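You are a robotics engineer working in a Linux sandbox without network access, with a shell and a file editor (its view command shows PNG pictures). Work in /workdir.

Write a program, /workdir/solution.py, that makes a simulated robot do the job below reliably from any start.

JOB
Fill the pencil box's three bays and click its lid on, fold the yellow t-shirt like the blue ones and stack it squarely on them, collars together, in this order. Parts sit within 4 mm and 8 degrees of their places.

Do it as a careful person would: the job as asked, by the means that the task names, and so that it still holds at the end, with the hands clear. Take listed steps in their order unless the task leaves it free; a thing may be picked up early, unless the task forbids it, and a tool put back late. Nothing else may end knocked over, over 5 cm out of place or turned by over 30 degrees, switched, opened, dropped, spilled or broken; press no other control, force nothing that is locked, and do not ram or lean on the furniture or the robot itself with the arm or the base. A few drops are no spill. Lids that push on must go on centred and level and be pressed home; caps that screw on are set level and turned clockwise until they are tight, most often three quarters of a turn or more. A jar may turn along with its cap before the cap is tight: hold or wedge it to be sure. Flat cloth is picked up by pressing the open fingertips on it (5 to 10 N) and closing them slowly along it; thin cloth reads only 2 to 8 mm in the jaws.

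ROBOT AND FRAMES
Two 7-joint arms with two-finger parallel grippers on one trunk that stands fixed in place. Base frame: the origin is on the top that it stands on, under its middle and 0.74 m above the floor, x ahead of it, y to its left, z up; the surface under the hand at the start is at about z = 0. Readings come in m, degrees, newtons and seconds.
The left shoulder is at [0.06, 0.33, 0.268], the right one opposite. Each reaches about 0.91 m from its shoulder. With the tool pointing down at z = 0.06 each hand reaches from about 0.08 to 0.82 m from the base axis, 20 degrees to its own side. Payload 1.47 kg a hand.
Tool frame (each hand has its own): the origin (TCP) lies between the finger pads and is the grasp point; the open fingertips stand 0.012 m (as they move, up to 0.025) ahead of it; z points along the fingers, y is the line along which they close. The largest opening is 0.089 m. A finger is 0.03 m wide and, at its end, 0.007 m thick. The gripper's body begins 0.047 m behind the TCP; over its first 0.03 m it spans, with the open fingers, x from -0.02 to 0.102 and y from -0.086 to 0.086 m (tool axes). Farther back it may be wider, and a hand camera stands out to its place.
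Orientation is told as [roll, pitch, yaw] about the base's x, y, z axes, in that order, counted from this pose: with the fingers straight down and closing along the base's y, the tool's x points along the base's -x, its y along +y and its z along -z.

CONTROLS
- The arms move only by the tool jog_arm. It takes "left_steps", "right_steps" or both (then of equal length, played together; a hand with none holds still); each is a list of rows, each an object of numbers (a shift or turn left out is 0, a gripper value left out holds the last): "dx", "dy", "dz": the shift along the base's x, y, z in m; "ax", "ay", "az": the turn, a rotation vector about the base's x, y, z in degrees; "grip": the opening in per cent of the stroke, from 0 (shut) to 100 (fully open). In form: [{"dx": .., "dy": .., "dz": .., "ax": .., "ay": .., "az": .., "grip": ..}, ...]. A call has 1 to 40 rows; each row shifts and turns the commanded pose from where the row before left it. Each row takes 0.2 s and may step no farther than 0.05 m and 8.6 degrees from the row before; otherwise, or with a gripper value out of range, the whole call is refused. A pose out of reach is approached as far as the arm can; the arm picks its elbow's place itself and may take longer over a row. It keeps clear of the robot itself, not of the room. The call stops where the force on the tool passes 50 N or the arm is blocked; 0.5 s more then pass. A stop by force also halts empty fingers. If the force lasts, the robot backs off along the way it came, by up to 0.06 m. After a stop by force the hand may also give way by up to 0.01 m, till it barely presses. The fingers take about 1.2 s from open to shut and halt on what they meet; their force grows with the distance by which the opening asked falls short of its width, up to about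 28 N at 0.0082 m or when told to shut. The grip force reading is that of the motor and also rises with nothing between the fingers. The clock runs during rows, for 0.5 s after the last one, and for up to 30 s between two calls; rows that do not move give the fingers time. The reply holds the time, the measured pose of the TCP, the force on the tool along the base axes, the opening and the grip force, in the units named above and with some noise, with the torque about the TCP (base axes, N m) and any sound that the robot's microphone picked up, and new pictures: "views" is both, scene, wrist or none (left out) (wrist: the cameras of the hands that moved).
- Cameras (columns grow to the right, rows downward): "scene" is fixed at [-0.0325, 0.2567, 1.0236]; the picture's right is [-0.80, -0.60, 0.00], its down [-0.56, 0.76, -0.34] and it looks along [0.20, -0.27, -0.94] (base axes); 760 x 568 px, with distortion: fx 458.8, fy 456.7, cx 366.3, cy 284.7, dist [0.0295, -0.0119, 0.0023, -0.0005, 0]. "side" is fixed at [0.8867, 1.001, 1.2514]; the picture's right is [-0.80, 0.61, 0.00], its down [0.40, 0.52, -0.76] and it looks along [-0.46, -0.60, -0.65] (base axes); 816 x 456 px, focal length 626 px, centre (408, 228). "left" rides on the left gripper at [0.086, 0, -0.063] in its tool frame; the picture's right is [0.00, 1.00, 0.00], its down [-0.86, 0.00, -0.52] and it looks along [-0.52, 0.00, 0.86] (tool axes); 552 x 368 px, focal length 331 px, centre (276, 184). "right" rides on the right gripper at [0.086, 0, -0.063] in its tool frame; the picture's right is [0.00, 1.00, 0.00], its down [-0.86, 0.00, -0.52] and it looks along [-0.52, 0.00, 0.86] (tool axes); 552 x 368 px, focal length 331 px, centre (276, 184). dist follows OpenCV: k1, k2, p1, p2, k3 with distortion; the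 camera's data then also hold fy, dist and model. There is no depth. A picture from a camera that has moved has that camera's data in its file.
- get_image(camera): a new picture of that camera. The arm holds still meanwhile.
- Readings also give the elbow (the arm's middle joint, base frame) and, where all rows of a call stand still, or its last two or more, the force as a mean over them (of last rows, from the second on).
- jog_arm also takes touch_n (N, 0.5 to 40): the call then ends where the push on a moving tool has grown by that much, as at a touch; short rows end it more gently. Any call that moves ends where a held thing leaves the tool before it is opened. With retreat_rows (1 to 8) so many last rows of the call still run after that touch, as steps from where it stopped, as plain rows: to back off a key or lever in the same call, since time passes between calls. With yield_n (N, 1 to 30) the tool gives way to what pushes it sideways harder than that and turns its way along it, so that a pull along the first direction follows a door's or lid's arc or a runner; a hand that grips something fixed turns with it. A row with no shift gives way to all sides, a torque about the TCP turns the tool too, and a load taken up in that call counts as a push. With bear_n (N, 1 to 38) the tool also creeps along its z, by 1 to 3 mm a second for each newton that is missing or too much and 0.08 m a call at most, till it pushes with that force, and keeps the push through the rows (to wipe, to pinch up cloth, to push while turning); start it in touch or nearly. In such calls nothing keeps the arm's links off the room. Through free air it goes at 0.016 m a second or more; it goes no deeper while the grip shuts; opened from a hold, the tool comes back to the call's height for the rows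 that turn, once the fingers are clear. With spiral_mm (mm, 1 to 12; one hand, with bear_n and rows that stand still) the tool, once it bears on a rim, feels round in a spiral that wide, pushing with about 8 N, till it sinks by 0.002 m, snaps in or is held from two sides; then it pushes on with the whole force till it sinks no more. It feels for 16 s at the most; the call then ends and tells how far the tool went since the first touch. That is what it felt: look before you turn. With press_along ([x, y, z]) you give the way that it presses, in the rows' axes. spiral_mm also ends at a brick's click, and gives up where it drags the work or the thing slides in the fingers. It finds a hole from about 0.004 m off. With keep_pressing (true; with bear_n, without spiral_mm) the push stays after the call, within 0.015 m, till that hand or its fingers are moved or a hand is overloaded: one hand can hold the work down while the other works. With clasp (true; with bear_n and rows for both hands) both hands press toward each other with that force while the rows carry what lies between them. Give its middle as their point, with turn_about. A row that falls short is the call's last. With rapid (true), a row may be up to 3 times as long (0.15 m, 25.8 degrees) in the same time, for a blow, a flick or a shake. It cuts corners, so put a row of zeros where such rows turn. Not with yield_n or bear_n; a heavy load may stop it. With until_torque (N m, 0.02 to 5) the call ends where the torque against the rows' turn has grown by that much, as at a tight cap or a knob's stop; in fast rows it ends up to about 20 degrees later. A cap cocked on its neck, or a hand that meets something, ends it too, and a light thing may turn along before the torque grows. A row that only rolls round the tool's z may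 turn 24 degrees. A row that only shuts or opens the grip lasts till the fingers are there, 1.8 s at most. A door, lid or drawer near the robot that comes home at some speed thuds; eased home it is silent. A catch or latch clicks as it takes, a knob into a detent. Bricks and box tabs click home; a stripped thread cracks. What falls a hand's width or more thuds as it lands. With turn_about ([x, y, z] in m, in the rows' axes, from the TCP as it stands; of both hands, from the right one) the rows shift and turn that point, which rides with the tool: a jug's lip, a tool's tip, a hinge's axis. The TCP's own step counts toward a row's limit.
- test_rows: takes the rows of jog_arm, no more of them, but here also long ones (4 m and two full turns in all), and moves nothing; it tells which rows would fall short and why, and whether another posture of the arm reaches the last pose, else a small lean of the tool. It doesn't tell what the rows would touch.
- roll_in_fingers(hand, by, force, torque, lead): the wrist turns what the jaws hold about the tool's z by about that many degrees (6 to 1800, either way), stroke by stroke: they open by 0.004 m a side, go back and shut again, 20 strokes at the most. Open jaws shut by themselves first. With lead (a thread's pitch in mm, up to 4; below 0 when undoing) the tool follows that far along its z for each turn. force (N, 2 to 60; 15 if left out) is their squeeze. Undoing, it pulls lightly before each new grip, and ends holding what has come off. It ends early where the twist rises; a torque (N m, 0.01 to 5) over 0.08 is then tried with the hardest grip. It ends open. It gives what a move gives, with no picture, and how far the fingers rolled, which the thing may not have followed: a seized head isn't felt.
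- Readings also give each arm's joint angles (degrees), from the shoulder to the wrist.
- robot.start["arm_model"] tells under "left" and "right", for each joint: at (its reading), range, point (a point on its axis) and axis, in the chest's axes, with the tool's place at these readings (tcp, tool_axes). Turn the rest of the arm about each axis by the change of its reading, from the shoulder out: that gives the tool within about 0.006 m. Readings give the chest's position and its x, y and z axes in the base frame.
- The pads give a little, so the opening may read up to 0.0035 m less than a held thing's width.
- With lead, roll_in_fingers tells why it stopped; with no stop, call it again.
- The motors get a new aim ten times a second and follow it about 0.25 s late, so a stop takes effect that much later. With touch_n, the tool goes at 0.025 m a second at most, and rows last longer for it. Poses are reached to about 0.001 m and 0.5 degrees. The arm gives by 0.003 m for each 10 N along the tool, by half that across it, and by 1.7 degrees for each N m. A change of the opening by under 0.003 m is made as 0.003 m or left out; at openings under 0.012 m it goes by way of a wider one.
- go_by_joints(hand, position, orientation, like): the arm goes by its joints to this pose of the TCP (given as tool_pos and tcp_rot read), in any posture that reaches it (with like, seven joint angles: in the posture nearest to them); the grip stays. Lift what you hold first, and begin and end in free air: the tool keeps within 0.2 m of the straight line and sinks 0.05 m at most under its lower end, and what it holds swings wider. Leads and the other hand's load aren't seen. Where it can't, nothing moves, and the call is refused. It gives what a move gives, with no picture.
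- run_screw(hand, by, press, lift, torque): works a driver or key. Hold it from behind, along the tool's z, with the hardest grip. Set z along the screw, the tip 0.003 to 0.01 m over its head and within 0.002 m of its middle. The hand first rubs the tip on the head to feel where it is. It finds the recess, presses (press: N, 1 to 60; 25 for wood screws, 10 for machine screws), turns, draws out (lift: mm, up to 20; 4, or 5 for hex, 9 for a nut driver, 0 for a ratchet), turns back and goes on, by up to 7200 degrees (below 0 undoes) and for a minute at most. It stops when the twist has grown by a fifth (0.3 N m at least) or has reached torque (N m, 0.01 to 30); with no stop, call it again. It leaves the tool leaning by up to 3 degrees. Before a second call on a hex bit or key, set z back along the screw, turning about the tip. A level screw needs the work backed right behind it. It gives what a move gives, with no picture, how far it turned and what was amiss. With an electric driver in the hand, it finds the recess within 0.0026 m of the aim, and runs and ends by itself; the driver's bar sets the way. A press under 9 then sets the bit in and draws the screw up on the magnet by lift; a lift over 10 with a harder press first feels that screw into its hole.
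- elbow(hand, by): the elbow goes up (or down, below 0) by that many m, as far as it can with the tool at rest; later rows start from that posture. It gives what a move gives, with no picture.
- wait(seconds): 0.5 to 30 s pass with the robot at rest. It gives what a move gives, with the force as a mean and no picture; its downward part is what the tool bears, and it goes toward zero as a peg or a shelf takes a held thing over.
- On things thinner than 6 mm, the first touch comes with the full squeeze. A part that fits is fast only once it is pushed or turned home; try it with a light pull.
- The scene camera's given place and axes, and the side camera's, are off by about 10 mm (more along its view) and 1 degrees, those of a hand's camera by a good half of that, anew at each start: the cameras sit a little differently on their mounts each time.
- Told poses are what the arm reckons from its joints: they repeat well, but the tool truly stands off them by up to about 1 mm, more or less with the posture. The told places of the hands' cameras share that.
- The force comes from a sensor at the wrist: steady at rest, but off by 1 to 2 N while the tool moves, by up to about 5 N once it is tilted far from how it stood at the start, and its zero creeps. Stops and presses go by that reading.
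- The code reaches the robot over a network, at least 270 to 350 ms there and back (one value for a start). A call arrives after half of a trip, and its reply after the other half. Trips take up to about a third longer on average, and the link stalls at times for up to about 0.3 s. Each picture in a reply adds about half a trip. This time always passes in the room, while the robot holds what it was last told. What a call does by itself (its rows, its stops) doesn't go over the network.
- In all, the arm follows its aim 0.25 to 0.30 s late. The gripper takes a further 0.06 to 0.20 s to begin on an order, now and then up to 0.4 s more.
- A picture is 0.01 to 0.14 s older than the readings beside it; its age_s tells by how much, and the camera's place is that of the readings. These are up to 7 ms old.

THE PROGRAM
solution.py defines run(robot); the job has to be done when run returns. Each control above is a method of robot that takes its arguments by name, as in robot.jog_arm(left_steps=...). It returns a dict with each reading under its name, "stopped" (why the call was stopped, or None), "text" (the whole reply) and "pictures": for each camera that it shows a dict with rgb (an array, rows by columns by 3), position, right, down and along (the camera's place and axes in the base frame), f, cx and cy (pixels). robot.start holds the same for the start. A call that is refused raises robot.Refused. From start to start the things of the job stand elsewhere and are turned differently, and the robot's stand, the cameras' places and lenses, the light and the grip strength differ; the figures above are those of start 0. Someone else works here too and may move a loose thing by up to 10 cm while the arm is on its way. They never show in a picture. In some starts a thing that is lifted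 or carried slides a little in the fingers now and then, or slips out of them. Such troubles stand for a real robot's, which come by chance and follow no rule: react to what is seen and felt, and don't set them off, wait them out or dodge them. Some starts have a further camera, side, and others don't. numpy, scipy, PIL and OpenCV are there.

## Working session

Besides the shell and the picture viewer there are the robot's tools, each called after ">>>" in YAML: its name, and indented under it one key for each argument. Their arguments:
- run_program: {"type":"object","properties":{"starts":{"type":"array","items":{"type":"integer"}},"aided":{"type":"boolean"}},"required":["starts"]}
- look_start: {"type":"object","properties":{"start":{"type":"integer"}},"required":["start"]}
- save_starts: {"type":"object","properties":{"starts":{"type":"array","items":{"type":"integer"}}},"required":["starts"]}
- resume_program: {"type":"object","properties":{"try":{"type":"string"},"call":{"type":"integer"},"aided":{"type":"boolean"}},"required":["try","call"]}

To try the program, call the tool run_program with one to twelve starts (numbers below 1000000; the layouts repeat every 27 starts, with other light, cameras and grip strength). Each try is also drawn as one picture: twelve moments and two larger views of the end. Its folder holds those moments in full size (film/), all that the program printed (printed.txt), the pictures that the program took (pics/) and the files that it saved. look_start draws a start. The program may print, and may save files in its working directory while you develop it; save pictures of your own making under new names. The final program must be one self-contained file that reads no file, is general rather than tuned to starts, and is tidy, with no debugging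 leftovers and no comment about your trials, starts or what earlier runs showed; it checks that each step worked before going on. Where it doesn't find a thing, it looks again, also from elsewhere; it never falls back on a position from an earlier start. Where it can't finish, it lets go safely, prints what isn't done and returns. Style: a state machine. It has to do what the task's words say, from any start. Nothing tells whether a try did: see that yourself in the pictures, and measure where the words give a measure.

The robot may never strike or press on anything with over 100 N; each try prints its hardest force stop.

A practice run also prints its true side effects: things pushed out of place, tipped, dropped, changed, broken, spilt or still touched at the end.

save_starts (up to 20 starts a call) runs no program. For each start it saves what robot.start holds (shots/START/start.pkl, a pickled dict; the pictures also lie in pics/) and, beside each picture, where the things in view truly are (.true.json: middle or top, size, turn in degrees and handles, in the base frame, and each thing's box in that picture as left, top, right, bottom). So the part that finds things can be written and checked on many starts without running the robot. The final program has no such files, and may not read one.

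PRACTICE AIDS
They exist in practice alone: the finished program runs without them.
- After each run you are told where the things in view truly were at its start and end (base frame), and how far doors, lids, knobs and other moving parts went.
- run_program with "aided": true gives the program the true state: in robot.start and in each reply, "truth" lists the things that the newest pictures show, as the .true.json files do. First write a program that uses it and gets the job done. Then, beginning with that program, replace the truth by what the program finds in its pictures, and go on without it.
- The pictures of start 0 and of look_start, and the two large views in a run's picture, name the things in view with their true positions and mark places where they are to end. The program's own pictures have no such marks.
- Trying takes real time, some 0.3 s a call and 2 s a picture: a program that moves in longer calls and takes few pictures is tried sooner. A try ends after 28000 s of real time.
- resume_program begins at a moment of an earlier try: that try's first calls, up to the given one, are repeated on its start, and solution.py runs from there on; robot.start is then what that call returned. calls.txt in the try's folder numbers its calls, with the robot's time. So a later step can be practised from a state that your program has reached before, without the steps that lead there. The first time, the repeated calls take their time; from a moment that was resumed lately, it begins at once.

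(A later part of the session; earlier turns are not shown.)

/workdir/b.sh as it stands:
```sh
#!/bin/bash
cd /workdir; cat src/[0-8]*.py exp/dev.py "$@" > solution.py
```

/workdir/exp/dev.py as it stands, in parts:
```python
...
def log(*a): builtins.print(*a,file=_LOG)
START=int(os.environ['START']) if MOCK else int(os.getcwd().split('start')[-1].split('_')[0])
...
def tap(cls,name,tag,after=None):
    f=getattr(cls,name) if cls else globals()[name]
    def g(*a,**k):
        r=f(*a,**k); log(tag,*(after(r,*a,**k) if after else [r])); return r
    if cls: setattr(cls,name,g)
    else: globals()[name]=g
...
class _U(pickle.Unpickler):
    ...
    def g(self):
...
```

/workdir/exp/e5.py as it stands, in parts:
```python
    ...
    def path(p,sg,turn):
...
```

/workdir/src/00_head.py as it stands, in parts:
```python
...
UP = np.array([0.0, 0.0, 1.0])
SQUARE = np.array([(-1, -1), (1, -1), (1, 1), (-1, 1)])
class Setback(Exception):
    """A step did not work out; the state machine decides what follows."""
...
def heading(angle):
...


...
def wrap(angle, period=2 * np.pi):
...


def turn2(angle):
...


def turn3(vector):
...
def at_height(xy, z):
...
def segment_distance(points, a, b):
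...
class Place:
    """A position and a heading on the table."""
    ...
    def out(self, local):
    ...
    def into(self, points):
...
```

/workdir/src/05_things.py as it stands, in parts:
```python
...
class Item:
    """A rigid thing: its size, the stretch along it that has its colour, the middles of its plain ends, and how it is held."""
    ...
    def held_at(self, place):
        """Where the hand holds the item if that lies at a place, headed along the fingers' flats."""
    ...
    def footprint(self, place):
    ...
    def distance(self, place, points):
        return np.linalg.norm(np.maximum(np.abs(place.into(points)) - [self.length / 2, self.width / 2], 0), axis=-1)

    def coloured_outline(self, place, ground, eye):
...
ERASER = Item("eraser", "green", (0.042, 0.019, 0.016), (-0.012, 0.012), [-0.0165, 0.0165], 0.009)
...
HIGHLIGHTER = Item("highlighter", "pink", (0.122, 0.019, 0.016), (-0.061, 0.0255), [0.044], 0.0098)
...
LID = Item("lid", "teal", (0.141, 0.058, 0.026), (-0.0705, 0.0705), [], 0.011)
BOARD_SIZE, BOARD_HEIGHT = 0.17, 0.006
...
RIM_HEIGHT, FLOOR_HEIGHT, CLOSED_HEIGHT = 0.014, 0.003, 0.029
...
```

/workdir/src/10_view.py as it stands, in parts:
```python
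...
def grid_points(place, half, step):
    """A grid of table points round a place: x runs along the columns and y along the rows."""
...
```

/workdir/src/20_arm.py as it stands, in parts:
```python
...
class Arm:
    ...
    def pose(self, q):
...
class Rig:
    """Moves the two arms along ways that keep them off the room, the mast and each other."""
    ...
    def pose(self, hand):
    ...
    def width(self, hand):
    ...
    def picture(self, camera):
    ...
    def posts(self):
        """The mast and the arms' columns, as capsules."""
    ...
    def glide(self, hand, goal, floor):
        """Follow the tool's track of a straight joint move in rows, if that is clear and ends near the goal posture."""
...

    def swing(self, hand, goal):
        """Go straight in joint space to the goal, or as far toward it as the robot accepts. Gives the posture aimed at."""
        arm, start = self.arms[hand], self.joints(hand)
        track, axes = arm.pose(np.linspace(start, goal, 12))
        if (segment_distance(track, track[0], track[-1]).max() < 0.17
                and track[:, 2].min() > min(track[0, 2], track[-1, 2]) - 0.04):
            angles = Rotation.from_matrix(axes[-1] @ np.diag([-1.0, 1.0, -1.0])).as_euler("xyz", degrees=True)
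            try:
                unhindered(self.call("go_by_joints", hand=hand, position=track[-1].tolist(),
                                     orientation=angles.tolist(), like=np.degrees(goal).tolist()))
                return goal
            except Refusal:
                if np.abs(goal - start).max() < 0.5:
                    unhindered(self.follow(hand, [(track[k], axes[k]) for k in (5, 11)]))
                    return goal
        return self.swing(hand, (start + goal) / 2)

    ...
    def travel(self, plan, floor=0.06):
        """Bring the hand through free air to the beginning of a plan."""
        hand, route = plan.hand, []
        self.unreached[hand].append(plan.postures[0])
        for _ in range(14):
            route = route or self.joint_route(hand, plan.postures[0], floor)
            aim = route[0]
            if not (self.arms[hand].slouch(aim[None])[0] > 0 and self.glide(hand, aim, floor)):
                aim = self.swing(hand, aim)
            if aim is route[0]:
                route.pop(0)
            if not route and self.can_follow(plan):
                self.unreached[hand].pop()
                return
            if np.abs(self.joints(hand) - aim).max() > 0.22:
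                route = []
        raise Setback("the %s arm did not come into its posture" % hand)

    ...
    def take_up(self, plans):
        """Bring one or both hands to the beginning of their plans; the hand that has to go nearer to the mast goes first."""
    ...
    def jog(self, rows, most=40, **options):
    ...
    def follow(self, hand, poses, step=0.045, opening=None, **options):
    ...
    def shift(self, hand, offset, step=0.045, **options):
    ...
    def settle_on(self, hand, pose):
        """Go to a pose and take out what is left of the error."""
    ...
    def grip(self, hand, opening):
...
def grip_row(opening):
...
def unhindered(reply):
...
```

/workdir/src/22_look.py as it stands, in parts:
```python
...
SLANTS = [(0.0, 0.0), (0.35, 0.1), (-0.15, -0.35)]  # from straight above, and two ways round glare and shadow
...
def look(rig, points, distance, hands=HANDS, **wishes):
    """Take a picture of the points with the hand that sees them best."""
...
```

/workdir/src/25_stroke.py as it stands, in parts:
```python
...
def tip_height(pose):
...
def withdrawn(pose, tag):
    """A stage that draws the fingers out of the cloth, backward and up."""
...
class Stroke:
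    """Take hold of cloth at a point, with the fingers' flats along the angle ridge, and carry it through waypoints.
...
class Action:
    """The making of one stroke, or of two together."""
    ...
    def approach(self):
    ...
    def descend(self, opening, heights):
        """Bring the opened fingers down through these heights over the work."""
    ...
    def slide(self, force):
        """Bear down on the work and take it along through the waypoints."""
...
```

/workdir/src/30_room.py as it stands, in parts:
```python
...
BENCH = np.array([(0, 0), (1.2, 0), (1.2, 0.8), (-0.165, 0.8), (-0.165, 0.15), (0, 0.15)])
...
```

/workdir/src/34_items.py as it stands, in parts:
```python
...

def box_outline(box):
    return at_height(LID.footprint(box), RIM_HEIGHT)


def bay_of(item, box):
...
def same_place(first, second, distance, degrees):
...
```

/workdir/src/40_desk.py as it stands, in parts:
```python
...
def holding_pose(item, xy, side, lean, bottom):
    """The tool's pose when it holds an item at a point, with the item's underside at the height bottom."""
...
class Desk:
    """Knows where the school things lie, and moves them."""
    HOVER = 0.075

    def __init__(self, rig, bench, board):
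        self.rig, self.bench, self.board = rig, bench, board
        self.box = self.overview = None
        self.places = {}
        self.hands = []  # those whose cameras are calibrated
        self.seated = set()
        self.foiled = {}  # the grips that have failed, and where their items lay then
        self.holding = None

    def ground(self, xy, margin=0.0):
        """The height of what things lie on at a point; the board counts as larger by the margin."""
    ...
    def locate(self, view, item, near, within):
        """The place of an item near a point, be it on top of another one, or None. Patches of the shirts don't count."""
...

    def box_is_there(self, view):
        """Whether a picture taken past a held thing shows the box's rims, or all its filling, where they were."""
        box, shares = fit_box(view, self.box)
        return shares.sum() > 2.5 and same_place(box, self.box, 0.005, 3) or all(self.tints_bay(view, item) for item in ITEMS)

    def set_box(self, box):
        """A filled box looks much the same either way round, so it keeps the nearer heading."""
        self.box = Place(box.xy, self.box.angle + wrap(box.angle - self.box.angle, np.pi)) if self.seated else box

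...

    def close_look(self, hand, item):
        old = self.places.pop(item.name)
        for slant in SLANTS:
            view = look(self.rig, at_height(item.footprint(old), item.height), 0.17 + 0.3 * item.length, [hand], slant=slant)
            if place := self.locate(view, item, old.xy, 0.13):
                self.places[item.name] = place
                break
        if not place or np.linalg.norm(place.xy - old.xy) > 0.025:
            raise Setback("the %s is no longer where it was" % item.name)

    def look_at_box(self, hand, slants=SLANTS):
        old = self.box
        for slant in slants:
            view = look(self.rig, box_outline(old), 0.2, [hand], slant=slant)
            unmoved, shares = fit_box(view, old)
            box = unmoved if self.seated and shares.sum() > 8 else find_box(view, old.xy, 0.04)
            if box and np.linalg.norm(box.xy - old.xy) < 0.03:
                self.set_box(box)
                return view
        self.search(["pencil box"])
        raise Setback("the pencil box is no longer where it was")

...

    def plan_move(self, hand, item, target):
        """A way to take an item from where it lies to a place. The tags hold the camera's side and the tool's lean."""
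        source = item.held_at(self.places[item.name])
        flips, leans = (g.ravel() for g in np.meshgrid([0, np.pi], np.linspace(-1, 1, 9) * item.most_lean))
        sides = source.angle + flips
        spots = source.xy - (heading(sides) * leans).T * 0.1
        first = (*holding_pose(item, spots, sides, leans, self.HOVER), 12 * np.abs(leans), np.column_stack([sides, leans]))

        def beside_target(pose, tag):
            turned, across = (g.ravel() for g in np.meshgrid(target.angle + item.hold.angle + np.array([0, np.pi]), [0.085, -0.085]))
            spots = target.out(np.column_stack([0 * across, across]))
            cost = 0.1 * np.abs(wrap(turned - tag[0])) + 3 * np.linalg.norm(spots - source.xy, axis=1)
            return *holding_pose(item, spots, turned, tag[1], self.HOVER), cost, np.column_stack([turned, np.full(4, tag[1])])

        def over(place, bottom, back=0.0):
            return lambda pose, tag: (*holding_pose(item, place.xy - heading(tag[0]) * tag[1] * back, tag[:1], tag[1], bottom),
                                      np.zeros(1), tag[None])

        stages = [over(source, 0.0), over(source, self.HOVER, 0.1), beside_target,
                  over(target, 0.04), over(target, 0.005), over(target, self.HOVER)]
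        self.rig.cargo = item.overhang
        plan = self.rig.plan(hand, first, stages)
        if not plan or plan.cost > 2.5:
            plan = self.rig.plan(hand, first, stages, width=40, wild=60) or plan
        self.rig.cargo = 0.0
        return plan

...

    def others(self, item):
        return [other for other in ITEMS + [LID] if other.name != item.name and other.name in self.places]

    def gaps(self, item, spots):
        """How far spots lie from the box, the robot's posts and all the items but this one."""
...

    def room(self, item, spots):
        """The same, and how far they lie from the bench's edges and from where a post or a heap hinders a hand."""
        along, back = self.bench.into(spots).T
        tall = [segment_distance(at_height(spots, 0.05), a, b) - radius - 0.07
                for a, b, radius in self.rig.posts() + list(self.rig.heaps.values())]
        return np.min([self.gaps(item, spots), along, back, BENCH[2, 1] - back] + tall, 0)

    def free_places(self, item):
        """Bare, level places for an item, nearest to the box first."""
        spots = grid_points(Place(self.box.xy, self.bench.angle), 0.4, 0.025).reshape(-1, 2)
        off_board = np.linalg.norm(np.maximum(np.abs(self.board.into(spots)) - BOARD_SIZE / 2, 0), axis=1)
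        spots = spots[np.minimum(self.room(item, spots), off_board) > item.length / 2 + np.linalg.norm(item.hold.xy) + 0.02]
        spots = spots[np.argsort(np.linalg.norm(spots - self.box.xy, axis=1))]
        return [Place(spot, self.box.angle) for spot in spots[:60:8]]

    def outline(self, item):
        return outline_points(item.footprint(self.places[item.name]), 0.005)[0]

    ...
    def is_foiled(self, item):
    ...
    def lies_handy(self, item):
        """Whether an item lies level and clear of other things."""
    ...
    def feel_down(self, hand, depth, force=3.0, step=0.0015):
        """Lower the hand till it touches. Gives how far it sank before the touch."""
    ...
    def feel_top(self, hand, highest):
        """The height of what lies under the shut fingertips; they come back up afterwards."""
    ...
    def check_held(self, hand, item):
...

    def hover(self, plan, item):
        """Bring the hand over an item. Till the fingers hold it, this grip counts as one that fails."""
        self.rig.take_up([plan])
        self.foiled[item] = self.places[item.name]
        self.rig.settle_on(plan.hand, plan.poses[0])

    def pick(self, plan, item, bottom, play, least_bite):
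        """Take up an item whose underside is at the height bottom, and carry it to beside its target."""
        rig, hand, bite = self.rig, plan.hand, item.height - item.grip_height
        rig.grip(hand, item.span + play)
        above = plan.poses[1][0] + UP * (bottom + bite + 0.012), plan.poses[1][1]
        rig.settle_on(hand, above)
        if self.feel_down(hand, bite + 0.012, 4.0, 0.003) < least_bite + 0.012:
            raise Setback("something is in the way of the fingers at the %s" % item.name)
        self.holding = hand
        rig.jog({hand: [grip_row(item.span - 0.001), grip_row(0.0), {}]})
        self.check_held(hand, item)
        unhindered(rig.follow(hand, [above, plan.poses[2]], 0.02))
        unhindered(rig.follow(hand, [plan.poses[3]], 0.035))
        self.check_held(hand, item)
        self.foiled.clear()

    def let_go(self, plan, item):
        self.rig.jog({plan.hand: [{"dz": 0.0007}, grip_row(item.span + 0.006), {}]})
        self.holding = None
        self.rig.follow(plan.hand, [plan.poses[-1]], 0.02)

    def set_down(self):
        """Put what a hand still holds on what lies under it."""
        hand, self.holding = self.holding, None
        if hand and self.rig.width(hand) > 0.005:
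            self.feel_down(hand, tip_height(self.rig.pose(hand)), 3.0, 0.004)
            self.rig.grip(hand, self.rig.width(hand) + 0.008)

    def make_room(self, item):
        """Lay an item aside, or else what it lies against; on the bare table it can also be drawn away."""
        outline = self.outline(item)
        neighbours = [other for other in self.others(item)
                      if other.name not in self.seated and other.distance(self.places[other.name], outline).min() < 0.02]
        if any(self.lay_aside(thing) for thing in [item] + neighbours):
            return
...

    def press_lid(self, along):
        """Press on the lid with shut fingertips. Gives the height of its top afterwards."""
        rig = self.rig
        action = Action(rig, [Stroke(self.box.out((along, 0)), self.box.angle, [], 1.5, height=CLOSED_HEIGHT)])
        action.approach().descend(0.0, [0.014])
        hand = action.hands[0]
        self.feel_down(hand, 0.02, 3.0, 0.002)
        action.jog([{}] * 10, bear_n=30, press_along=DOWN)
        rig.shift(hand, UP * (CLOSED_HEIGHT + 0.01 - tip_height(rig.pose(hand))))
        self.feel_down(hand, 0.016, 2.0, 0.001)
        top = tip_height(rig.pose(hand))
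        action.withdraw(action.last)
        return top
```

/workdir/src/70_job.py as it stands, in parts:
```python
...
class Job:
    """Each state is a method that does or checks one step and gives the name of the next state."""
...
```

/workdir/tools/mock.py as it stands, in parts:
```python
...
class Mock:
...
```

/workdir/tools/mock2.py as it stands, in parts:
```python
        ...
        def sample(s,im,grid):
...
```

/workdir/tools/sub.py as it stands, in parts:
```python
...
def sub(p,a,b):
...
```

```bash
cd /workdir && cat src/25_stroke.py; grep -n "BOARD_SIZE\|BOARD_HEIGHT\|CLIMB\|TOW_LEAN\|SLANTS =" src/*.py
```

```text
# ---------------------------------------------------------------- ways for a hand that works on cloth

TIP = 0.024  # how far nearly shut fingertips stand ahead of the TCP
SCOOP = 0.02  # how far a hand moves in while it scoops up an edge
UPRIGHT = np.zeros(2)
DOWN = [0, 0, -1]


def tip_pose(point, side, lean):
    """The pose that puts the lowest corner of the fingertips on a point."""
    axes = tool_axes(side, lean)
    corner = -0.013 * np.clip(axes[..., 2, 0] / 0.2, -1, 1)[..., None] * axes[..., 0]
    return point - axes[..., 2] * TIP - corner, axes


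def tip_height(pose):
    position, axes = pose
    return position[2] + axes[2, 2] * (TIP + 0.001) - 0.014 * abs(axes[2, 0])


def shifted(offset):
    return lambda pose, tag: ((pose[0] + offset)[None], pose[1][None], np.zeros(1), tag[None])


def withdrawn(pose, tag):
    """A stage that draws the fingers out of the cloth, backward and up."""
    return shifted(UP * 0.045 - pose[1][:, 2] * 0.03)(pose, tag)


def carried(point, turn, wish, shoulder):
    """A stage that takes the fingertips to a point, turned and leaned since the pinch as wished or as reach demands.

    With no wish, both fingertips stay level. A tag is (camera side and tilt at the pinch, present lean)."""
    outward = angle_of(point - shoulder)
    spread = [heading(outward + a) * np.radians(size) for size, angles in
              ((0, [0]), (18, np.arange(6) * 1.047), (33, np.arange(8) * 0.785), (47, [0, 0.6, -0.6, 1.3, -1.3]),
               (62, [0, 0.5, -0.5]), (78, [0, 0.35, -0.35])) for a in angles]

    def stage(pose, tag):
        side, tilt, lean = tag[0] + turn, tag[1], tag[2:]
        ridge, across = heading(side), heading(side + np.pi / 2)
        if wish is None:
            change = np.radians([0, 12, -12, 24, -24, 36, -36])
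            leans, cost = np.outer(np.clip(tilt + change, -0.85, 0.85), ridge), np.abs(change)
        else:
            best = wish + ridge * tilt
            leans = np.array(spread + [lean, (best + lean) / 2] + [best + across * f for f in (0, -0.3, 0.3, -0.6, 0.6)])
            cost = ((leans - best) ** 2).sum(1) + 0.2 * ((leans - lean) ** 2).sum(1) + 2 * ((leans - best) @ ridge) ** 2
        near = np.linalg.norm(leans - lean, axis=1) < 1.0
        tags = np.hstack([np.tile(tag[:2], (near.sum(), 1)), leans[near]])
        return (*tip_pose(point, np.full(len(tags), side), leans[near]), cost[near], tags)
    return stage


class Stroke:
    """Take hold of cloth at a point, with the fingers' flats along the angle ridge, and carry it through waypoints.

    A waypoint is (point, height, turn since the pinch, wished lean since the pinch). slack is how far the fingers may
    be turned from the ridge, and lean is wished at the pinch. The poses of a plan are: over the cloth, on it,
    just lifted, one for each waypoint, and withdrawn."""

    def __init__(self, point, ridge, waypoints, slack=0.25, lean=UPRIGHT, height=0.0, hover=0.07):
        self.point, self.ridge, self.waypoints = point, ridge, waypoints
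        self.slack, self.lean, self.height, self.hover = slack, lean, height, hover

    def plan(self, rig, hand, count, others=None, **effort):
        """The hand rests at its last waypoint till count of them are over."""
        turns = np.linspace(-1, 1, 3 + 2 * int(self.slack / 0.45)) if self.slack else [0.0]
        turn, flip, tilt = (g.ravel() for g in np.meshgrid(turns, [0, np.pi], np.radians(np.arange(-48, 49, 12))))
        sides = self.ridge + turn * self.slack + flip
        leans = (heading(sides) * tilt).T
        cost = (0.3 + self.slack) * turn ** 2 + 3.0 * ((leans - self.lean) ** 2).sum(1)
        first = (*tip_pose(at_height(self.point, self.height + self.hover), sides, leans), cost,
                 np.column_stack([sides, tilt, leans]))
        stages = [shifted(-UP * self.hover), shifted(UP * 0.012)]
        stages += [carried(at_height(point, height), turn, wish, rig.arms[hand].shoulder)
                   for point, height, turn, wish in self.waypoints]
        stages += [shifted(0 * UP)] * (count - len(self.waypoints))
        return rig.plan(hand, first, stages + [withdrawn], others, **effort)


def plan_strokes(rig, strokes):
    """Plans for one stroke, or for two that are made together; the cheapest way to share them out is taken."""
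    count = max(len(stroke.waypoints) for stroke in strokes)
    for effort in ({"width": 24, "wild": 10}, {"width": 70, "wild": 30}):
        alone = {(k, hand): stroke.plan(rig, hand, count, **effort) for k, stroke in enumerate(strokes) for hand in HANDS}
        options = []
        for (k, hand), lead in alone.items():
            if lead and len(strokes) == 1:
                options.append([lead])
            elif lead and alone[1 - k, other_hand(hand)]:
                options.append([lead, strokes[1 - k].plan(rig, other_hand(hand), count, lead.postures, **effort)][::1 - 2 * k])
        options = [plans for plans in options if all(plans)]
        if options:
            return min(options, key=lambda plans: sum(plan.cost for plan in plans))
    raise Refusal("the hands cannot reach the work as it lies")


class Action:
    """The making of one stroke, or of two together."""

    def __init__(self, rig, strokes):
        self.rig, self.plans = rig, plan_strokes(rig, strokes)
        self.hands, self.last = [plan.hand for plan in self.plans], len(self.plans[0].poses) - 1

    def jog(self, rows, **options):
        return self.rig.jog({hand: rows for hand in self.hands}, **options)

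    def follow(self, indices, step):
        return self.rig.jog(self.rig.rows({plan.hand: [plan.poses[k] for k in indices] for plan in self.plans}, step), most=16)

    def approach(self):
        self.rig.take_up(self.plans)
        return self

    def descend(self, opening, heights):
        """Bring the opened fingers down through these heights over the work."""
        self.jog([grip_row(opening)])
        ways = {plan.hand: [(plan.poses[1][0] + UP * z, plan.poses[1][1]) for z in heights] for plan in self.plans}
        unhindered(self.rig.jog(self.rig.rows(ways)))

    def shut(self, rows, **options):
        self.jog(rows, **options)
        if min(self.rig.width(hand) for hand in self.hands) < 0.001:
            self.break_off(0.04)
            raise Setback("the fingers took no cloth")

    def pinch(self, opening, force=7):
        self.descend(opening, (0.016, 0.006, 0.002))
        self.shut([{}, {}, grip_row(0.0)], bear_n=force, press_along=DOWN)

    def scoop(self, inward):
        """Take a thick edge: one finger stays where it bears on the cloth, and the other one sweeps the edge up to it."""
        self.descend(0.05, (0.03, 0.015, 0.008))
        dx, dy = inward * SCOOP / 3
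        self.shut([{}, {}] + [dict(grip_row(opening), dx=dx, dy=dy) for opening in (0.035, 0.02, 0.0)], bear_n=7, press_along=DOWN)

    def carry(self, opening, step=0.048, halts=(), trailing=1):
        """Take the held cloth through the waypoints, resting at some, and open the fingers before the trailing ones.

        If a hand loses its cloth on the way up, or is hindered, the cloth is laid back."""
        summit = np.argmax([tip_height(pose) for pose in self.plans[0].poses[:-1]])
        first = 2
        for last in [3 + halt for halt in halts] + [self.last - 1 - trailing]:
            leg = range(first, last + 1)
            stopped = self.follow(leg, step)["stopped"]
            if stopped:
                at = min(leg, key=lambda k: np.linalg.norm(self.plans[0].poses[k][0] - self.rig.pose(self.hands[0])[0]))
                if at < summit or "left the tool" not in stopped or len(self.hands) == 1:
                    if max(self.rig.width(hand) for hand in self.hands) > 0.001:
                        self.follow(range(max(at - 1, 2), 1, -1), 0.035)
                    self.break_off(opening)
                    raise Setback(stopped)
                self.follow(range(at, last + 1), step)
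            first = last + 1
        self.jog([grip_row(opening)])
        self.withdraw(first)

    def break_off(self, opening):
        self.jog([grip_row(opening)])
        self.jog([{"dz": 0.025}] * 2)

    def withdraw(self, first):
        for begin in (first, self.last, self.last):
            if not self.follow(range(begin, self.last + 1), 0.03)["stopped"]:
                return

    def slide(self, force):
        """Bear down on the work and take it along through the waypoints."""
        rows = self.rig.rows({plan.hand: plan.poses[3:-1] for plan in self.plans}, 0.03,
                             {plan.hand: plan.poses[1] for plan in self.plans})
        self.rig.jog({hand: [{}] + rows[hand] for hand in rows}, most=24, bear_n=force, press_along=DOWN)
        self.withdraw(self.last)
src/05_things.py:50:BOARD_SIZE, BOARD_HEIGHT = 0.17, 0.006
src/22_look.py:5:SLANTS = [(0.0, 0.0), (0.35, 0.1), (-0.15, -0.35)]  # from straight above, and two ways round glare and shadow
src/30_room.py:42:    wood = view.sample(view.mask("wood"), at_height(points, BOARD_HEIGHT)) > 0.5
src/30_room.py:51:    short = max(BOARD_SIZE - size[1], 0) / 2 * np.sign(place.into(near)[1])
src/40_desk.py:28:        return BOARD_HEIGHT if np.abs(self.board.into(xy)).max() < BOARD_SIZE / 2 + margin else 0.0
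src/40_desk.py:183:        off_board = np.linalg.norm(np.maximum(np.abs(self.board.into(spots)) - BOARD_SIZE / 2, 0), axis=1)
src/55_folds.py:11:CLIMB, TOW_LEAN = [(0.13, 0.11), (0.0, 0.11)], 0.75
src/55_folds.py:62:    turn, ahead, back = wrap(pile.angle - frame.angle), heading(frame.angle) * 0.3, heading(pile.angle) * TOW_LEAN
src/55_folds.py:71:        way += [(pile.out((x, 0)), z, turn, back) for x, z in CLIMB]
```

```bash
cd /workdir && cp -r src src_bak28 && cat > /tmp/e1.py <<'EOF'
import sys; sys.path.insert(0,'tools')
from sub import sub
import re
# things
sub('05_things.py','''        return np.linalg.norm(np.maximum(np.abs(place.into(points)) - [self.length / 2, self.width / 2], 0), axis=-1)
''','''        """How far points lie outside the item's footprint; below zero inside it."""
        beyond = np.abs(place.into(points)) - [self.length / 2, self.width / 2]
        return np.linalg.norm(np.maximum(beyond, 0), axis=-1) + np.minimum(beyond.max(-1), 0)
''')
sub('05_things.py','BOARD_SIZE, BOARD_HEIGHT = 0.17, 0.006','BOARD = Item("board", "wood", (0.17, 0.17, 0.006), (-0.085, 0.085), [], 0.003)')
for f in ('30_room.py','40_desk.py'):
    s=open('src/'+f).read().replace('BOARD_SIZE','BOARD.length').replace('BOARD_HEIGHT','BOARD.height'); open('src/'+f,'w').write(s)
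sub('34_items.py','''def box_outline(box):''','''def is_upright(view, item, place):
    """Whether an item that has a label shows it, as a stripe along its top. place has the height of that top."""
    strips = [grid_points(Place(place.out((np.mean(item.band), y)), place.angle), (0.28 * np.ptp(item.band), 0.001), 0.0005)
              for y in (0, 0.0052, -0.0052)]
    middle, *sides = (np.log(view.sample(view.balanced, at_height(strip, top)).mean((0, 1)) + 0.02) for strip in strips)
    return item not in (ERASER, HIGHLIGHTER) or np.abs(np.mean(sides, 0) - middle).max() > 0.16


def box_outline(box):''')
sub('34_items.py','def is_upright(view, item, place):','def is_upright(view, item, place, top):')
sub('34_items.py','as a stripe along its top. place has the height of that top."""','as a stripe along its top."""')
# stroke
sub('25_stroke.py','''    def slide(self, force):''','''    def slide(self, force, step=0.03):''')
sub('25_stroke.py','''for plan in self.plans}, 0.03,
''','''for plan in self.plans}, step,
''')
sub('25_stroke.py','''def shifted(offset):''','''def raised(pose, by):
    return pose[0] + UP * by, pose[1]


def shifted(offset):''')
sub('25_stroke.py','[(plan.poses[1][0] + UP * z, plan.poses[1][1]) for z in heights]','[raised(plan.poses[1], z) for z in heights]')
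# arm
sub('20_arm.py','''    def swing(self, hand, goal):''','''    def swing(self, hand, goal, floor):''')
sub('20_arm.py','''                if np.abs(goal - start).max() < 0.5:
                    unhindered(self.follow(hand, [(track[k], axes[k]) for k in (5, 11)]))
                    return goal
        return self.swing(hand, (start + goal) / 2)''','''                if np.abs(goal - start).max() < 0.5 and self.glide(hand, goal, floor):
                    return goal
                if np.abs(goal - start).max() < 0.2:
                    raise
        return self.swing(hand, (start + goal) / 2, floor)''')
sub('20_arm.py','aim = self.swing(hand, aim)','aim = self.swing(hand, aim, floor)')
s=open('src/40_desk.py').read()
a=s.index('    def box_is_there'); b=s.index('    def set_box'); s=s[:a]+s[b:]
a=s.index('    def close_look'); b=s.index('    def look_at_box')
s=s[:a]+'''    def close_look(self, hand, item):
        """Find just where an item lies. Gives whether it lies the right way up."""
        old, upright = self.places.pop(item.name), False
        for slant in SLANTS:
            view = look(self.rig, at_height(item.footprint(old), item.height), 0.17 + 0.3 * item.length, [hand], slant=slant)
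            if place := self.locate(view, item, old.xy, 0.13):
                self.places.setdefault(item.name, place)
                if upright := is_upright(view, item, place, self.ground(place.xy) + item.height):
                    break
        if item.name not in self.places or not same_place(self.places[item.name], old, 0.025, 180):
            raise Setback("the %s is no longer where it was" % item.name)
        return upright

'''+s[b:]
a=s.index('    def plan_move'); b=s.index('    def others')
s=s[:a]+'''    def plan_move(self, hand, item, target, cant=0.0):
        """A way to take an item from where it lies till the hand is at a place, canted toward that place's y.

        The poses are: over the item, at it, lifted, over the target, at it, and withdrawn.
        The tags hold the camera's side and the tool's lean."""
        source = item.held_at(self.places[item.name])
        flips, leans = (g.ravel() for g in np.meshgrid([0, np.pi], np.linspace(-1, 1, 9) * item.most_lean))
        sides = source.angle + flips
        spots = source.xy - (heading(sides) * leans).T * 0.1
        first = (*holding_pose(item, spots, sides, leans, self.HOVER), 12 * np.abs(leans), np.column_stack([sides, leans]))

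        def at_source(bottom, back):
            return lambda pose, tag: (*holding_pose(item, source.xy - heading(tag[0]) * tag[1] * back, tag[:1], tag[1], bottom),
                                      np.zeros(1), tag[None])

        def over_target(pose, tag):
            turned = target.angle + np.array([0, np.pi])
            positions, axes = holding_pose(item, [target.xy] * 2, turned, tag[1], self.CARRY)
            return positions, turn3(at_height(heading(target.angle) * -cant, 0)) @ axes, 0.1 * np.abs(wrap(turned - tag[0])), [tag] * 2

        stages = [at_source(0.0, 0.0), at_source(self.CARRY, 0.06), over_target,
                  shifted(UP * (0.005 - self.CARRY)), shifted(UP * (self.HOVER - 0.005))]
        self.rig.cargo = item.overhang
        plan = self.rig.plan(hand, first, stages)
        if not plan or plan.cost > 2.2 + 4 * cant:
            plan = self.rig.plan(hand, first, stages, width=40, wild=60) or plan
        self.rig.cargo = 0.0
        return plan

    def best_hand(self, item, target, cant=0.0):
        plans = [plan for hand in self.hands if (plan := self.plan_move(hand, item, target, cant))]
        return min(plans, key=lambda plan: plan.cost).hand if plans else None

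'''+s[b:]
a=s.index('    def room(self'); b=s.index('    def outline(self')
s=s[:a]+'''    def room(self, item, spots):
        """The same, and how far they lie from the board, the bench's edges and where a post or a heap hinders a hand."""
        along, back = np.moveaxis(self.bench.into(spots), -1, 0)
        tall = [segment_distance(at_height(spots, 0.05), a, b) - radius - 0.07
                for a, b, radius in self.rig.posts() + list(self.rig.heaps.values())]
        return np.min([self.gaps(item, spots), BOARD.distance(self.board, spots), along, back, BENCH[2, 1] - back] + tall, 0)

    def free_places(self, item, cant):
        """Bare, level places for a hand with an item in it, nearest to the box first."""
        spots, leaning, places = grid_points(Place(self.box.xy, self.bench.angle), 0.4, 0.025).reshape(-1, 2), 0.07 * cant, []
        needed = grid_points(Place((0, leaning), 0), (item.overhang + 0.018, item.span / 2 + 0.02 + leaning), 0.01).reshape(-1, 2)
        for angle in self.bench.angle + np.radians([0, 90, 180, 270]):
            free = self.room(item, spots[:, None] + needed @ turn2(angle).T).min(1) > 0
            places += [Place(spot, angle) for spot in spots[free]]
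        return sorted(places, key=lambda place: np.linalg.norm(place.xy - self.box.xy))[:270:27]

'''+s[b:]
a=s.index('    def hover(self'); b=s.index('    def press_lid')
s=s[:a]+'''    def hover(self, plan, item):
        """Bring the hand near an item. Till the fingers hold it, this grip counts as one that fails."""
        self.rig.take_up([plan])
        self.foiled[item] = self.places[item.name]
        self.rig.settle_on(plan.hand, plan.poses[0])

    def pick(self, plan, item, bottom, play, least_bite):
        """Take up an item whose underside is at the height bottom, and carry it over its target."""
        rig, hand, bite = self.rig, plan.hand, item.height - item.grip_height
        rig.grip(hand, item.span + play)
        rig.settle_on(hand, raised(plan.poses[1], bottom + bite + 0.012))
        if self.feel_down(hand, bite + 0.012, 4.0, 0.003) < least_bite + 0.012:
            raise Setback("something is in the way of the fingers at the %s" % item.name)
        self.holding = hand
        rig.jog({hand: [grip_row(item.span - 0.001), grip_row(0.0), {}]})
        self.check_held(hand, item)
        unhindered(rig.follow(hand, [raised(plan.poses[1], max(bottom + 0.005, 0.03)), plan.poses[2]], 0.015))
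        unhindered(rig.follow(hand, [plan.poses[3]], 0.021))
        self.check_held(hand, item)
        self.foiled.clear()

    def let_go(self, plan, item):
        """Open the fingers and go up. A canted hand first sweeps on, so that its upper finger tips the item over."""
        rig, hand, closing = self.rig, plan.hand, plan.poses[-1][1][:, 1]
        rig.jog({hand: [{"dz": 0.0007}, grip_row(item.span + 0.006), {}]})
        self.holding = None
        if abs(closing[2]) > 0.1:
            rig.shift(hand, at_height(closing * closing[2] * -0.06, 0.004), 0.005)
        rig.shift(hand, UP * (plan.poses[-1][0][2] - rig.pose(hand)[0][2]), 0.02)

    def set_down(self):
        """Put what a hand still holds on what lies under it."""
        hand, self.holding = self.holding, None
        if hand and self.rig.width(hand) > 0.005:
            self.feel_down(hand, tip_height(self.rig.pose(hand)), 3.0, 0.004)
            self.rig.grip(hand, self.rig.width(hand) + 0.008)

    def make_room(self, item):
        """Lay an item aside, or else what it lies against; on the bare table it can also be drawn away."""
        outline = self.outline(item)
        neighbours = [other for other in self.others(item)
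                      if other.name not in self.seated and other.distance(self.places[other.name], outline).min() < 0.02]
        if any(self.lay_aside(thing) for thing in [item] + neighbours):
            return
        self.foiled.clear()
        if self.ground(self.places[item.name].xy):
            raise Setback("no hand can take the %s" % item.name)
        self.pull_away(item)

    def pull_away(self, item):
        """With the shut fingertips on an item, draw it to where it has more room."""
        place, outline = self.places[item.name], self.outline(item)

        def merit(shift):
            swept = outline + np.outer([0.25, 0.5, 0.75, 1], shift)[:, None]
            overlap = np.minimum(self.gaps(item, swept), BOARD.distance(self.board, swept))
            return np.minimum(self.room(item, swept), 0.03).sum() + 20 * np.minimum(overlap, 0).sum()

        end = place.xy + max(heading(place.angle + np.radians(np.arange(0, 360, 15))).T * 0.045, key=merit)
        action = Action(self.rig, [Stroke(place.xy, place.angle, [(end, item.height, 0.0, None)], 1.0, height=item.height)])
        action.approach().descend(0.0, [0.03])
        self.feel_down(action.hands[0], 0.034, 2.0, 0.003)
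        action.slide(2.5, 0.008)

    def lay_aside(self, item):
        """Put an item on a bare place with one of the three grips that have most room. False if none of them is left to try."""
        grips = sorted(item.grips[1:], key=self.crowding)
        return sum(map(self.is_foiled, grips)) < 3 and any(self.take_aside(grip) for grip in grips if not self.is_foiled(grip))

    def take_aside(self, item, cant=0.0):
        """Take an item to the nearest bare place to which a hand can bring it. False if there is none."""
        for target in self.free_places(item, cant):
            if hand := self.best_hand(item, target, cant):
                self.foiled[item] = self.places[item.name]
                self.close_look(hand, item)
                if plan := self.plan_move(hand, item, target, cant):
                    self.move_by_feel(plan, item)
                return True
        return False

    def move_by_feel(self, plan, item):
        self.hover(plan, item)
        unhindered(self.rig.follow(plan.hand, [raised(plan.poses[1], item.height + 0.04)], opening=0.0))
        self.pick(plan, item, max(self.feel_top(plan.hand, item.height + 0.036) - item.height - 0.002, 0), 0.012, 0.004)
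        del self.places[item.name]
        self.feel_down(plan.hand, self.CARRY + 0.01, 3.0, 0.002)
        self.let_go(plan, item)

    def lower_into_box(self, plan, item):
        """Lower the held item past the box's rims, feeling round a little where it catches on them."""
        for offset in ((0, 0), (0, 1.4), (0, -1.4), (1.6, 0), (-1.6, 0), (0, 2.8), (0, -2.8), (3.4, 0), (-3.4, 0), *SQUARE * 2):
            position, axes = raised(plan.poses[4], RIM_HEIGHT + 0.01)
            self.rig.settle_on(plan.hand, (position + at_height(turn2(self.box.angle) @ offset / 1000, 0.0), axes))
            self.check_held(plan.hand, item)
            if (depth := self.feel_down(plan.hand, 0.0255, 3.0, 0.001)) > 0.0172:
                return True
            self.rig.shift(plan.hand, UP * depth)
        return False

    def put_on_box(self, item):
        """Take an item to its place in or on the box and let go of it there. Gives the hand, which stays over it.

        An item that can't be taken squarely as it lies is only brought to a better place or rolled over; that gives None."""
        hand = None if self.is_foiled(item) else self.best_hand(item, bay_of(item, self.box))
        if not hand:
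            return self.make_room(item)
        self.foiled[item] = self.places[item.name]
        upright = self.close_look(hand, item)
        self.look_at_box(hand)
        place, bay = self.places[item.name], bay_of(item, self.box)
        plan, is_home = self.plan_move(hand, item, bay), upright and item is not LID and same_place(place, bay, 0.003, 8)
        if not plan or not (is_home or self.lies_handy(item)):
            return self.make_room(item)
        self.rolls[item] += not upright
        if not upright and self.rolls[item] < 5 and self.take_aside(item, self.CANT):
            return None
        self.hover(plan, item)
        if is_home:
            unhindered(self.rig.follow(hand, [raised(plan.poses[1], self.HOVER)]))
            return hand
        if not same_place(self.locate(self.rig.picture(hand), item, place.xy, 0.13) or place, place, 0.006, 12):
            raise Setback("the %s is no longer where it was" % item.name)
        self.pick(plan, item, self.ground(place.xy), 0.008, item.height - item.grip_height - 0.002)
        if not self.lower_into_box(plan, item):
            self.rig.follow(hand, [plan.poses[3], plan.poses[2]], 0.02)
            raise Setback("the %s did not go into its place" % item.name)
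        self.places[item.name] = bay
        self.let_go(plan, item)
        return hand

'''+s[b:]
s=s.replace('''    HOVER = 0.075
''','''    HOVER, CARRY, CANT = 0.075, 0.04, np.radians(38)
''').replace('''        self.holding = None

    def ground''','''        self.rolls = Counter()
        self.holding = None

    def ground''')
s=s.replace("return BOARD.height if np.abs(self.board.into(xy)).max() < BOARD.length / 2 + margin else 0.0","return BOARD.height if BOARD.distance(self.board, xy) < margin else 0.0")
open('src/40_desk.py','w').write(s)
EOF
python3 /tmp/e1.py
cat > exp/drop.py <<'EOF'
Job.find_pile=lambda self:(print('pencil box done'),'done')[1]
_rng=np.random.default_rng(START); _dropped=set(); _cur=[None]
_which=set(_rng.choice(['eraser','glue stick','highlighter','lid'],2,replace=False))
_pick=Desk.pick
def _p(self,plan,item,*a):
    _cur[0]=(plan,item) if item.name not in _dropped and item.name in _which else None
    try: return _pick(self,plan,item,*a)
    finally: _cur[0]=None
Desk.pick=_p
_follow=Rig.follow
def _f(self,hand,poses,step=0.045,**k):
    if step==0.021 and _cur[0]:
        plan,item=_cur[0]; _dropped.add(item.name)
        rows=self.rows({hand:poses},step); n=len(rows[hand]); at=int(_rng.integers(0,n))
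        rows[hand][at].update(grip_row(item.span+0.012)); rows[hand]=rows[hand][:at+3]+[{},{},grip_row(0)]
        self.jog(rows); log('DROP',item,at,n); raise Setback('dropped for practice')
    return _follow(self,hand,poses,step,**k)
Rig.follow=_f
EOF
cat >> exp/dev.py <<'EOF'
tap(Desk,'close_look','UPRIGHT',lambda r,d,h,i:[i,r])
EOF
cat tools/mock2.py | head -60; ls tools
```

```text
"""Dry run of the cloth chain with drawn shapes."""
import sys,os,time
os.environ['OMP_NUM_THREADS']='1'; os.environ['OPENBLAS_NUM_THREADS']='1'
import numpy as np
sys.path.insert(0,'/workdir/tools')
from mock import Mock
from cam import truth
import cv2
for i in sys.argv[1:]:
    os.environ['START']=i; print('=====',i); t0=time.time()
    G={'__name__':'sol'}; exec(open('/workdir/solution.py').read(),G); Place=G['Place']; L=G['Laundry']; J=G['Job']; T=truth(int(i)%27)
    class V:
        def __init__(s,poly): s.poly=poly
        def mask(s,c): return None
        def blobs(s,*a): return []
        def project(s,p): return p[:,:2]*0+[276,100]
        def sample(s,im,grid):
            o=grid[0,0,:2]; d=grid[0,1,0]-o[0]; m=np.zeros(grid.shape[:2],np.uint8); cv2.fillPoly(m,[((s.poly-o)/d).astype(np.int32)],1); return m
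    def see(self,outline,distance,z=0.004):
        G['look'](self.rig,G['at_height'](outline,z),distance); v=job.visits
        if v['fetch']==1: poly=G['ring'](np.array(T['yellow t-shirt']['centre'][:2]),0.1)[:,:2]
        elif not v['smooth']: poly=Place(self.middle,self.bench.angle+np.radians(0 if self.gate else -50)).out(np.array([(-.16,-.03),(-.09,-.1),(.02,-.11),(.09,0),(.125,.055),(.06,.11),(-.06,.06)])+[.012,.004])
        elif v['square_up']==1: poly=Place(self.frame.out((0.01,0.015)),self.frame.angle-0.15).out([(-.11,-.09),(.11,-.09),(.11,.09),(-.11,.09)])
        elif v['line_up']: poly=self.frame.out([(-.11,-.09),(.11,-.09),(.11,.09),(-.11,.09)])
        else:
            P=G['SHIRT'].copy()
            if v['smooth']==1: P[:,0]=np.minimum(P[:,0],0.3)+0.07
            if v['fold_sides']>1: P[:,1]=np.minimum(P[:,1],0.09)
            if v['fold_sides']>2: P[:,1]=np.maximum(P[:,1],-0.09)
            poly=self.frame.out(P)
        sh=G['Shape'](V(poly),poly.mean(0),z); self.middle=sh.middle; return sh
    L.see=see
    def lap(self,near):
        G['look'](self.rig,G['ring'](near,0.17,0.048),0.36)
        t=T.get('folded t-shirt'); self.set_pile(Place(t['centre'],np.radians(t['yaw']+90)) if t else Place(job.desk.bench.out((0.97,0.19)),job.desk.bench.angle+np.pi/2)); return True
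    L.look_at_pile=lap
    def search(self,names):
        b=[t for n,t in T.items() if 'board' in n and 'shirt' not in n]
        rng=np.random.default_rng(int(i))
        self.board=Place(np.array(b[0]['centre'][:2] if b else self.board.xy)+rng.normal(0,0.004,2),self.board.angle)
    G['Desk'].search=search; J.calibrate=lambda s:'find_pile'; J.refit_bench=lambda s,v:None
    job=J(Mock(int(i)%27,G)); job.run(); print('cpu',time.time()-t0)
__pycache__
calls.py
cam.py
env.py
ev.py
lg.sh
looks.py
m.py
mid.py
mock.py
mock2.py
mont.py
moved.py
nulltest.py
off.py
onpile.py
pic.sh
pinch.py
room.py
routes.py
shots.py
stage.py
sub.py
summ.py
trace.py
```

```bash
cd /workdir && cat >> exp/drop.py <<'EOF'
_ROLL={1:ERASER,13:ERASER,5:HIGHLIGHTER,17:HIGHLIGHTER}
if START in _ROLL:
    _which=set(); _fill=Job.fill
    def _f2(self):
        if self.visits['fill']==1:
            self.desk.take_aside(_ROLL[START],Desk.CANT); return 'overview'
        return _fill(self)
    Job.fill=_f2
EOF
./b.sh exp/drop.py && python3 -m pyflakes solution.py 2>/dev/null | head; cat > /tmp/t1.py <<'EOF'
import sys,os,time
os.environ['START']='1'
sys.path.insert(0,'/workdir/tools')
import numpy as np
from mock import Mock
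G={'__name__':'sol'}; exec(open('/workdir/solution.py').read(),G)
import glob
p=sorted(glob.glob('/workdir/runs/028_start1/state_*_fill.pkl'))[0]
job=G['resume'](Mock(1,G),p); d=job.desk
for it in G['ITEMS']+[G['LID']]:
    t=time.time(); 
    for h in G['HANDS']:
        pl=d.plan_move(h,it,G['bay_of'](it,d.box)); print(it,h,pl and round(pl.cost,2))
    print(time.time()-t)
for it in G['ITEMS'][::2]:
    t=time.time(); fp=d.free_places(it,d.CANT); print([G['rel'](f,d.bench) for f in fp],time.time()-t)
    for f in fp[:3]:
        for h in G['HANDS']:
            pl=d.plan_move(h,it,f,d.CANT); print(it,h,pl and (round(pl.cost,2),pl.poses[4]))
print(G['rel'](d.box,d.bench))
EOF
python3 /tmp/t1.py
```

```text
eraser left 0.2
eraser right 0.22
0.09232878684997559
glue stick left 0.1
glue stick right 0.1
0.11418747901916504
highlighter left 0.1
highlighter right 0.1
0.11191534996032715
lid left 0.17
lid right 0.48
0.09734988212585449
['(0.153, 0.140, 90.0)', '(0.053, 0.090, 0.0)', '(0.053, 0.265, 0.0)'] 0.7116625308990479
eraser left (0.1, (array([ 0.327, -0.016,  0.039]), array([[-0.707, -0.557, -0.435],
       [-0.707,  0.557,  0.435],
       [ 0.   ,  0.616, -0.788]])))
eraser right (0.12, (array([ 0.327, -0.016,  0.039]), array([[ 0.707,  0.557, -0.435],
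       [ 0.707, -0.557,  0.435],
       [-0.   , -0.616, -0.788]])))
eraser left (0.24, (array([ 0.433, -0.051,  0.039]), array([[ 0.707, -0.557,  0.435],
       [-0.707, -0.557,  0.435],
       [-0.   , -0.616, -0.788]])))
eraser right (0.27, (array([ 0.433, -0.051,  0.039]), array([[-0.707,  0.557,  0.435],
       [ 0.707,  0.557,  0.435],
       [-0.   ,  0.616, -0.788]])))
eraser left (5.9, (array([ 0.306, -0.171,  0.04 ]), array([[ 0.753, -0.557,  0.349],
       [-0.651, -0.557,  0.515],
       [-0.093, -0.616, -0.783]])))
eraser right (0.92, (array([ 0.31 , -0.175,  0.039]), array([[ 0.707, -0.557,  0.435],
       [-0.707, -0.557,  0.435],
       [-0.   , -0.616, -0.788]])))
['(0.628, 0.490, 0.0)'] 1.366713047027588
highlighter left None
highlighter right None
(0.253, 0.090, 24.1)
```

```bash
cd /workdir && cat > /tmp/e2.py <<'EOF'
s=open('src/40_desk.py').read()
a=s.index('    def free_places'); b=s.index('    def outline(self')
s=s[:a]+'''    def free_places(self, item, cant):
        """Bare, level places for a hand with an item in it, nearest to the box first. A canted hand needs room beside them."""
        spots, places = grid_points(Place(self.box.xy, self.bench.angle), 0.4, 0.025).reshape(-1, 2), []
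        needed = grid_points(Place((0, 0), 0), (item.overhang + 0.018, item.span / 2 + 0.02 * (1 + cant)), 0.01).reshape(-1, 2)
        for angle in self.bench.angle + np.radians([0, 90, 180, 270]):
            free = self.room(item, spots[:, None] + needed @ turn2(angle).T).min(1) > 0
            free &= self.gaps(item, spots + heading(angle + np.pi / 2) * 0.13 * cant) > 0.08 * cant
            places += [Place(spot, angle) for spot in spots[free]]
        places = sorted(places, key=lambda place: np.linalg.norm(place.xy - self.box.xy))[:260]
        return places[::1 + len(places) // 10]

'''+s[b:]
open('src/40_desk.py','w').write(s)
EOF
python3 /tmp/e2.py; ./b.sh exp/drop.py; python3 /tmp/t1.py | grep -v "^  " | cut -c1-200
```

```text
eraser left 0.2
eraser right 0.22
0.09807801246643066
glue stick left 0.1
glue stick right 0.1
0.11643648147583008
highlighter left 0.1
highlighter right 0.1
0.12067198753356934
lid left 0.17
lid right 0.48
0.10186243057250977
['(0.353, 0.040, -180.0)', '(0.128, 0.115, -180.0)', '(0.103, 0.090, 90.0)', '(0.403, 0.140, 0.0)', '(0.078, 0.040, 90.0)', '(0.078, 0.190, 90.0)', '(0.078, 0.215, -180.0)', '(0.078, 0.290, 0.0)', '(0
eraser left (0.24, (array([0.257, 0.196, 0.039]), array([[ 0.707, -0.557, -0.435],
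eraser right (0.72, (array([0.257, 0.196, 0.039]), array([[-0.707,  0.557, -0.435],
eraser left (0.24, (array([ 0.363, -0.016,  0.039]), array([[ 0.707, -0.557, -0.435],
eraser right (0.27, (array([ 0.363, -0.016,  0.039]), array([[-0.707,  0.557, -0.435],
eraser left (0.1, (array([ 0.398, -0.016,  0.039]), array([[-0.707, -0.557, -0.435],
eraser right (0.12, (array([ 0.398, -0.016,  0.039]), array([[ 0.707,  0.557, -0.435],
['(0.378, 0.090, -90.0)', '(0.378, 0.140, -90.0)', '(0.078, 0.290, 90.0)', '(0.053, 0.290, 90.0)', '(0.053, 0.315, 90.0)', '(0.053, 0.340, 90.0)', '(0.653, 0.490, -180.0)'] 0.7481558322906494
highlighter left None
highlighter right None
highlighter left None
highlighter right None
highlighter left (0.23, (array([ 0.274, -0.175,  0.04 ]), array([[-0.707, -0.557, -0.435],
highlighter right (0.23, (array([ 0.274, -0.175,  0.04 ]), array([[ 0.707,  0.557, -0.435],
(0.253, 0.090, 24.1)
```

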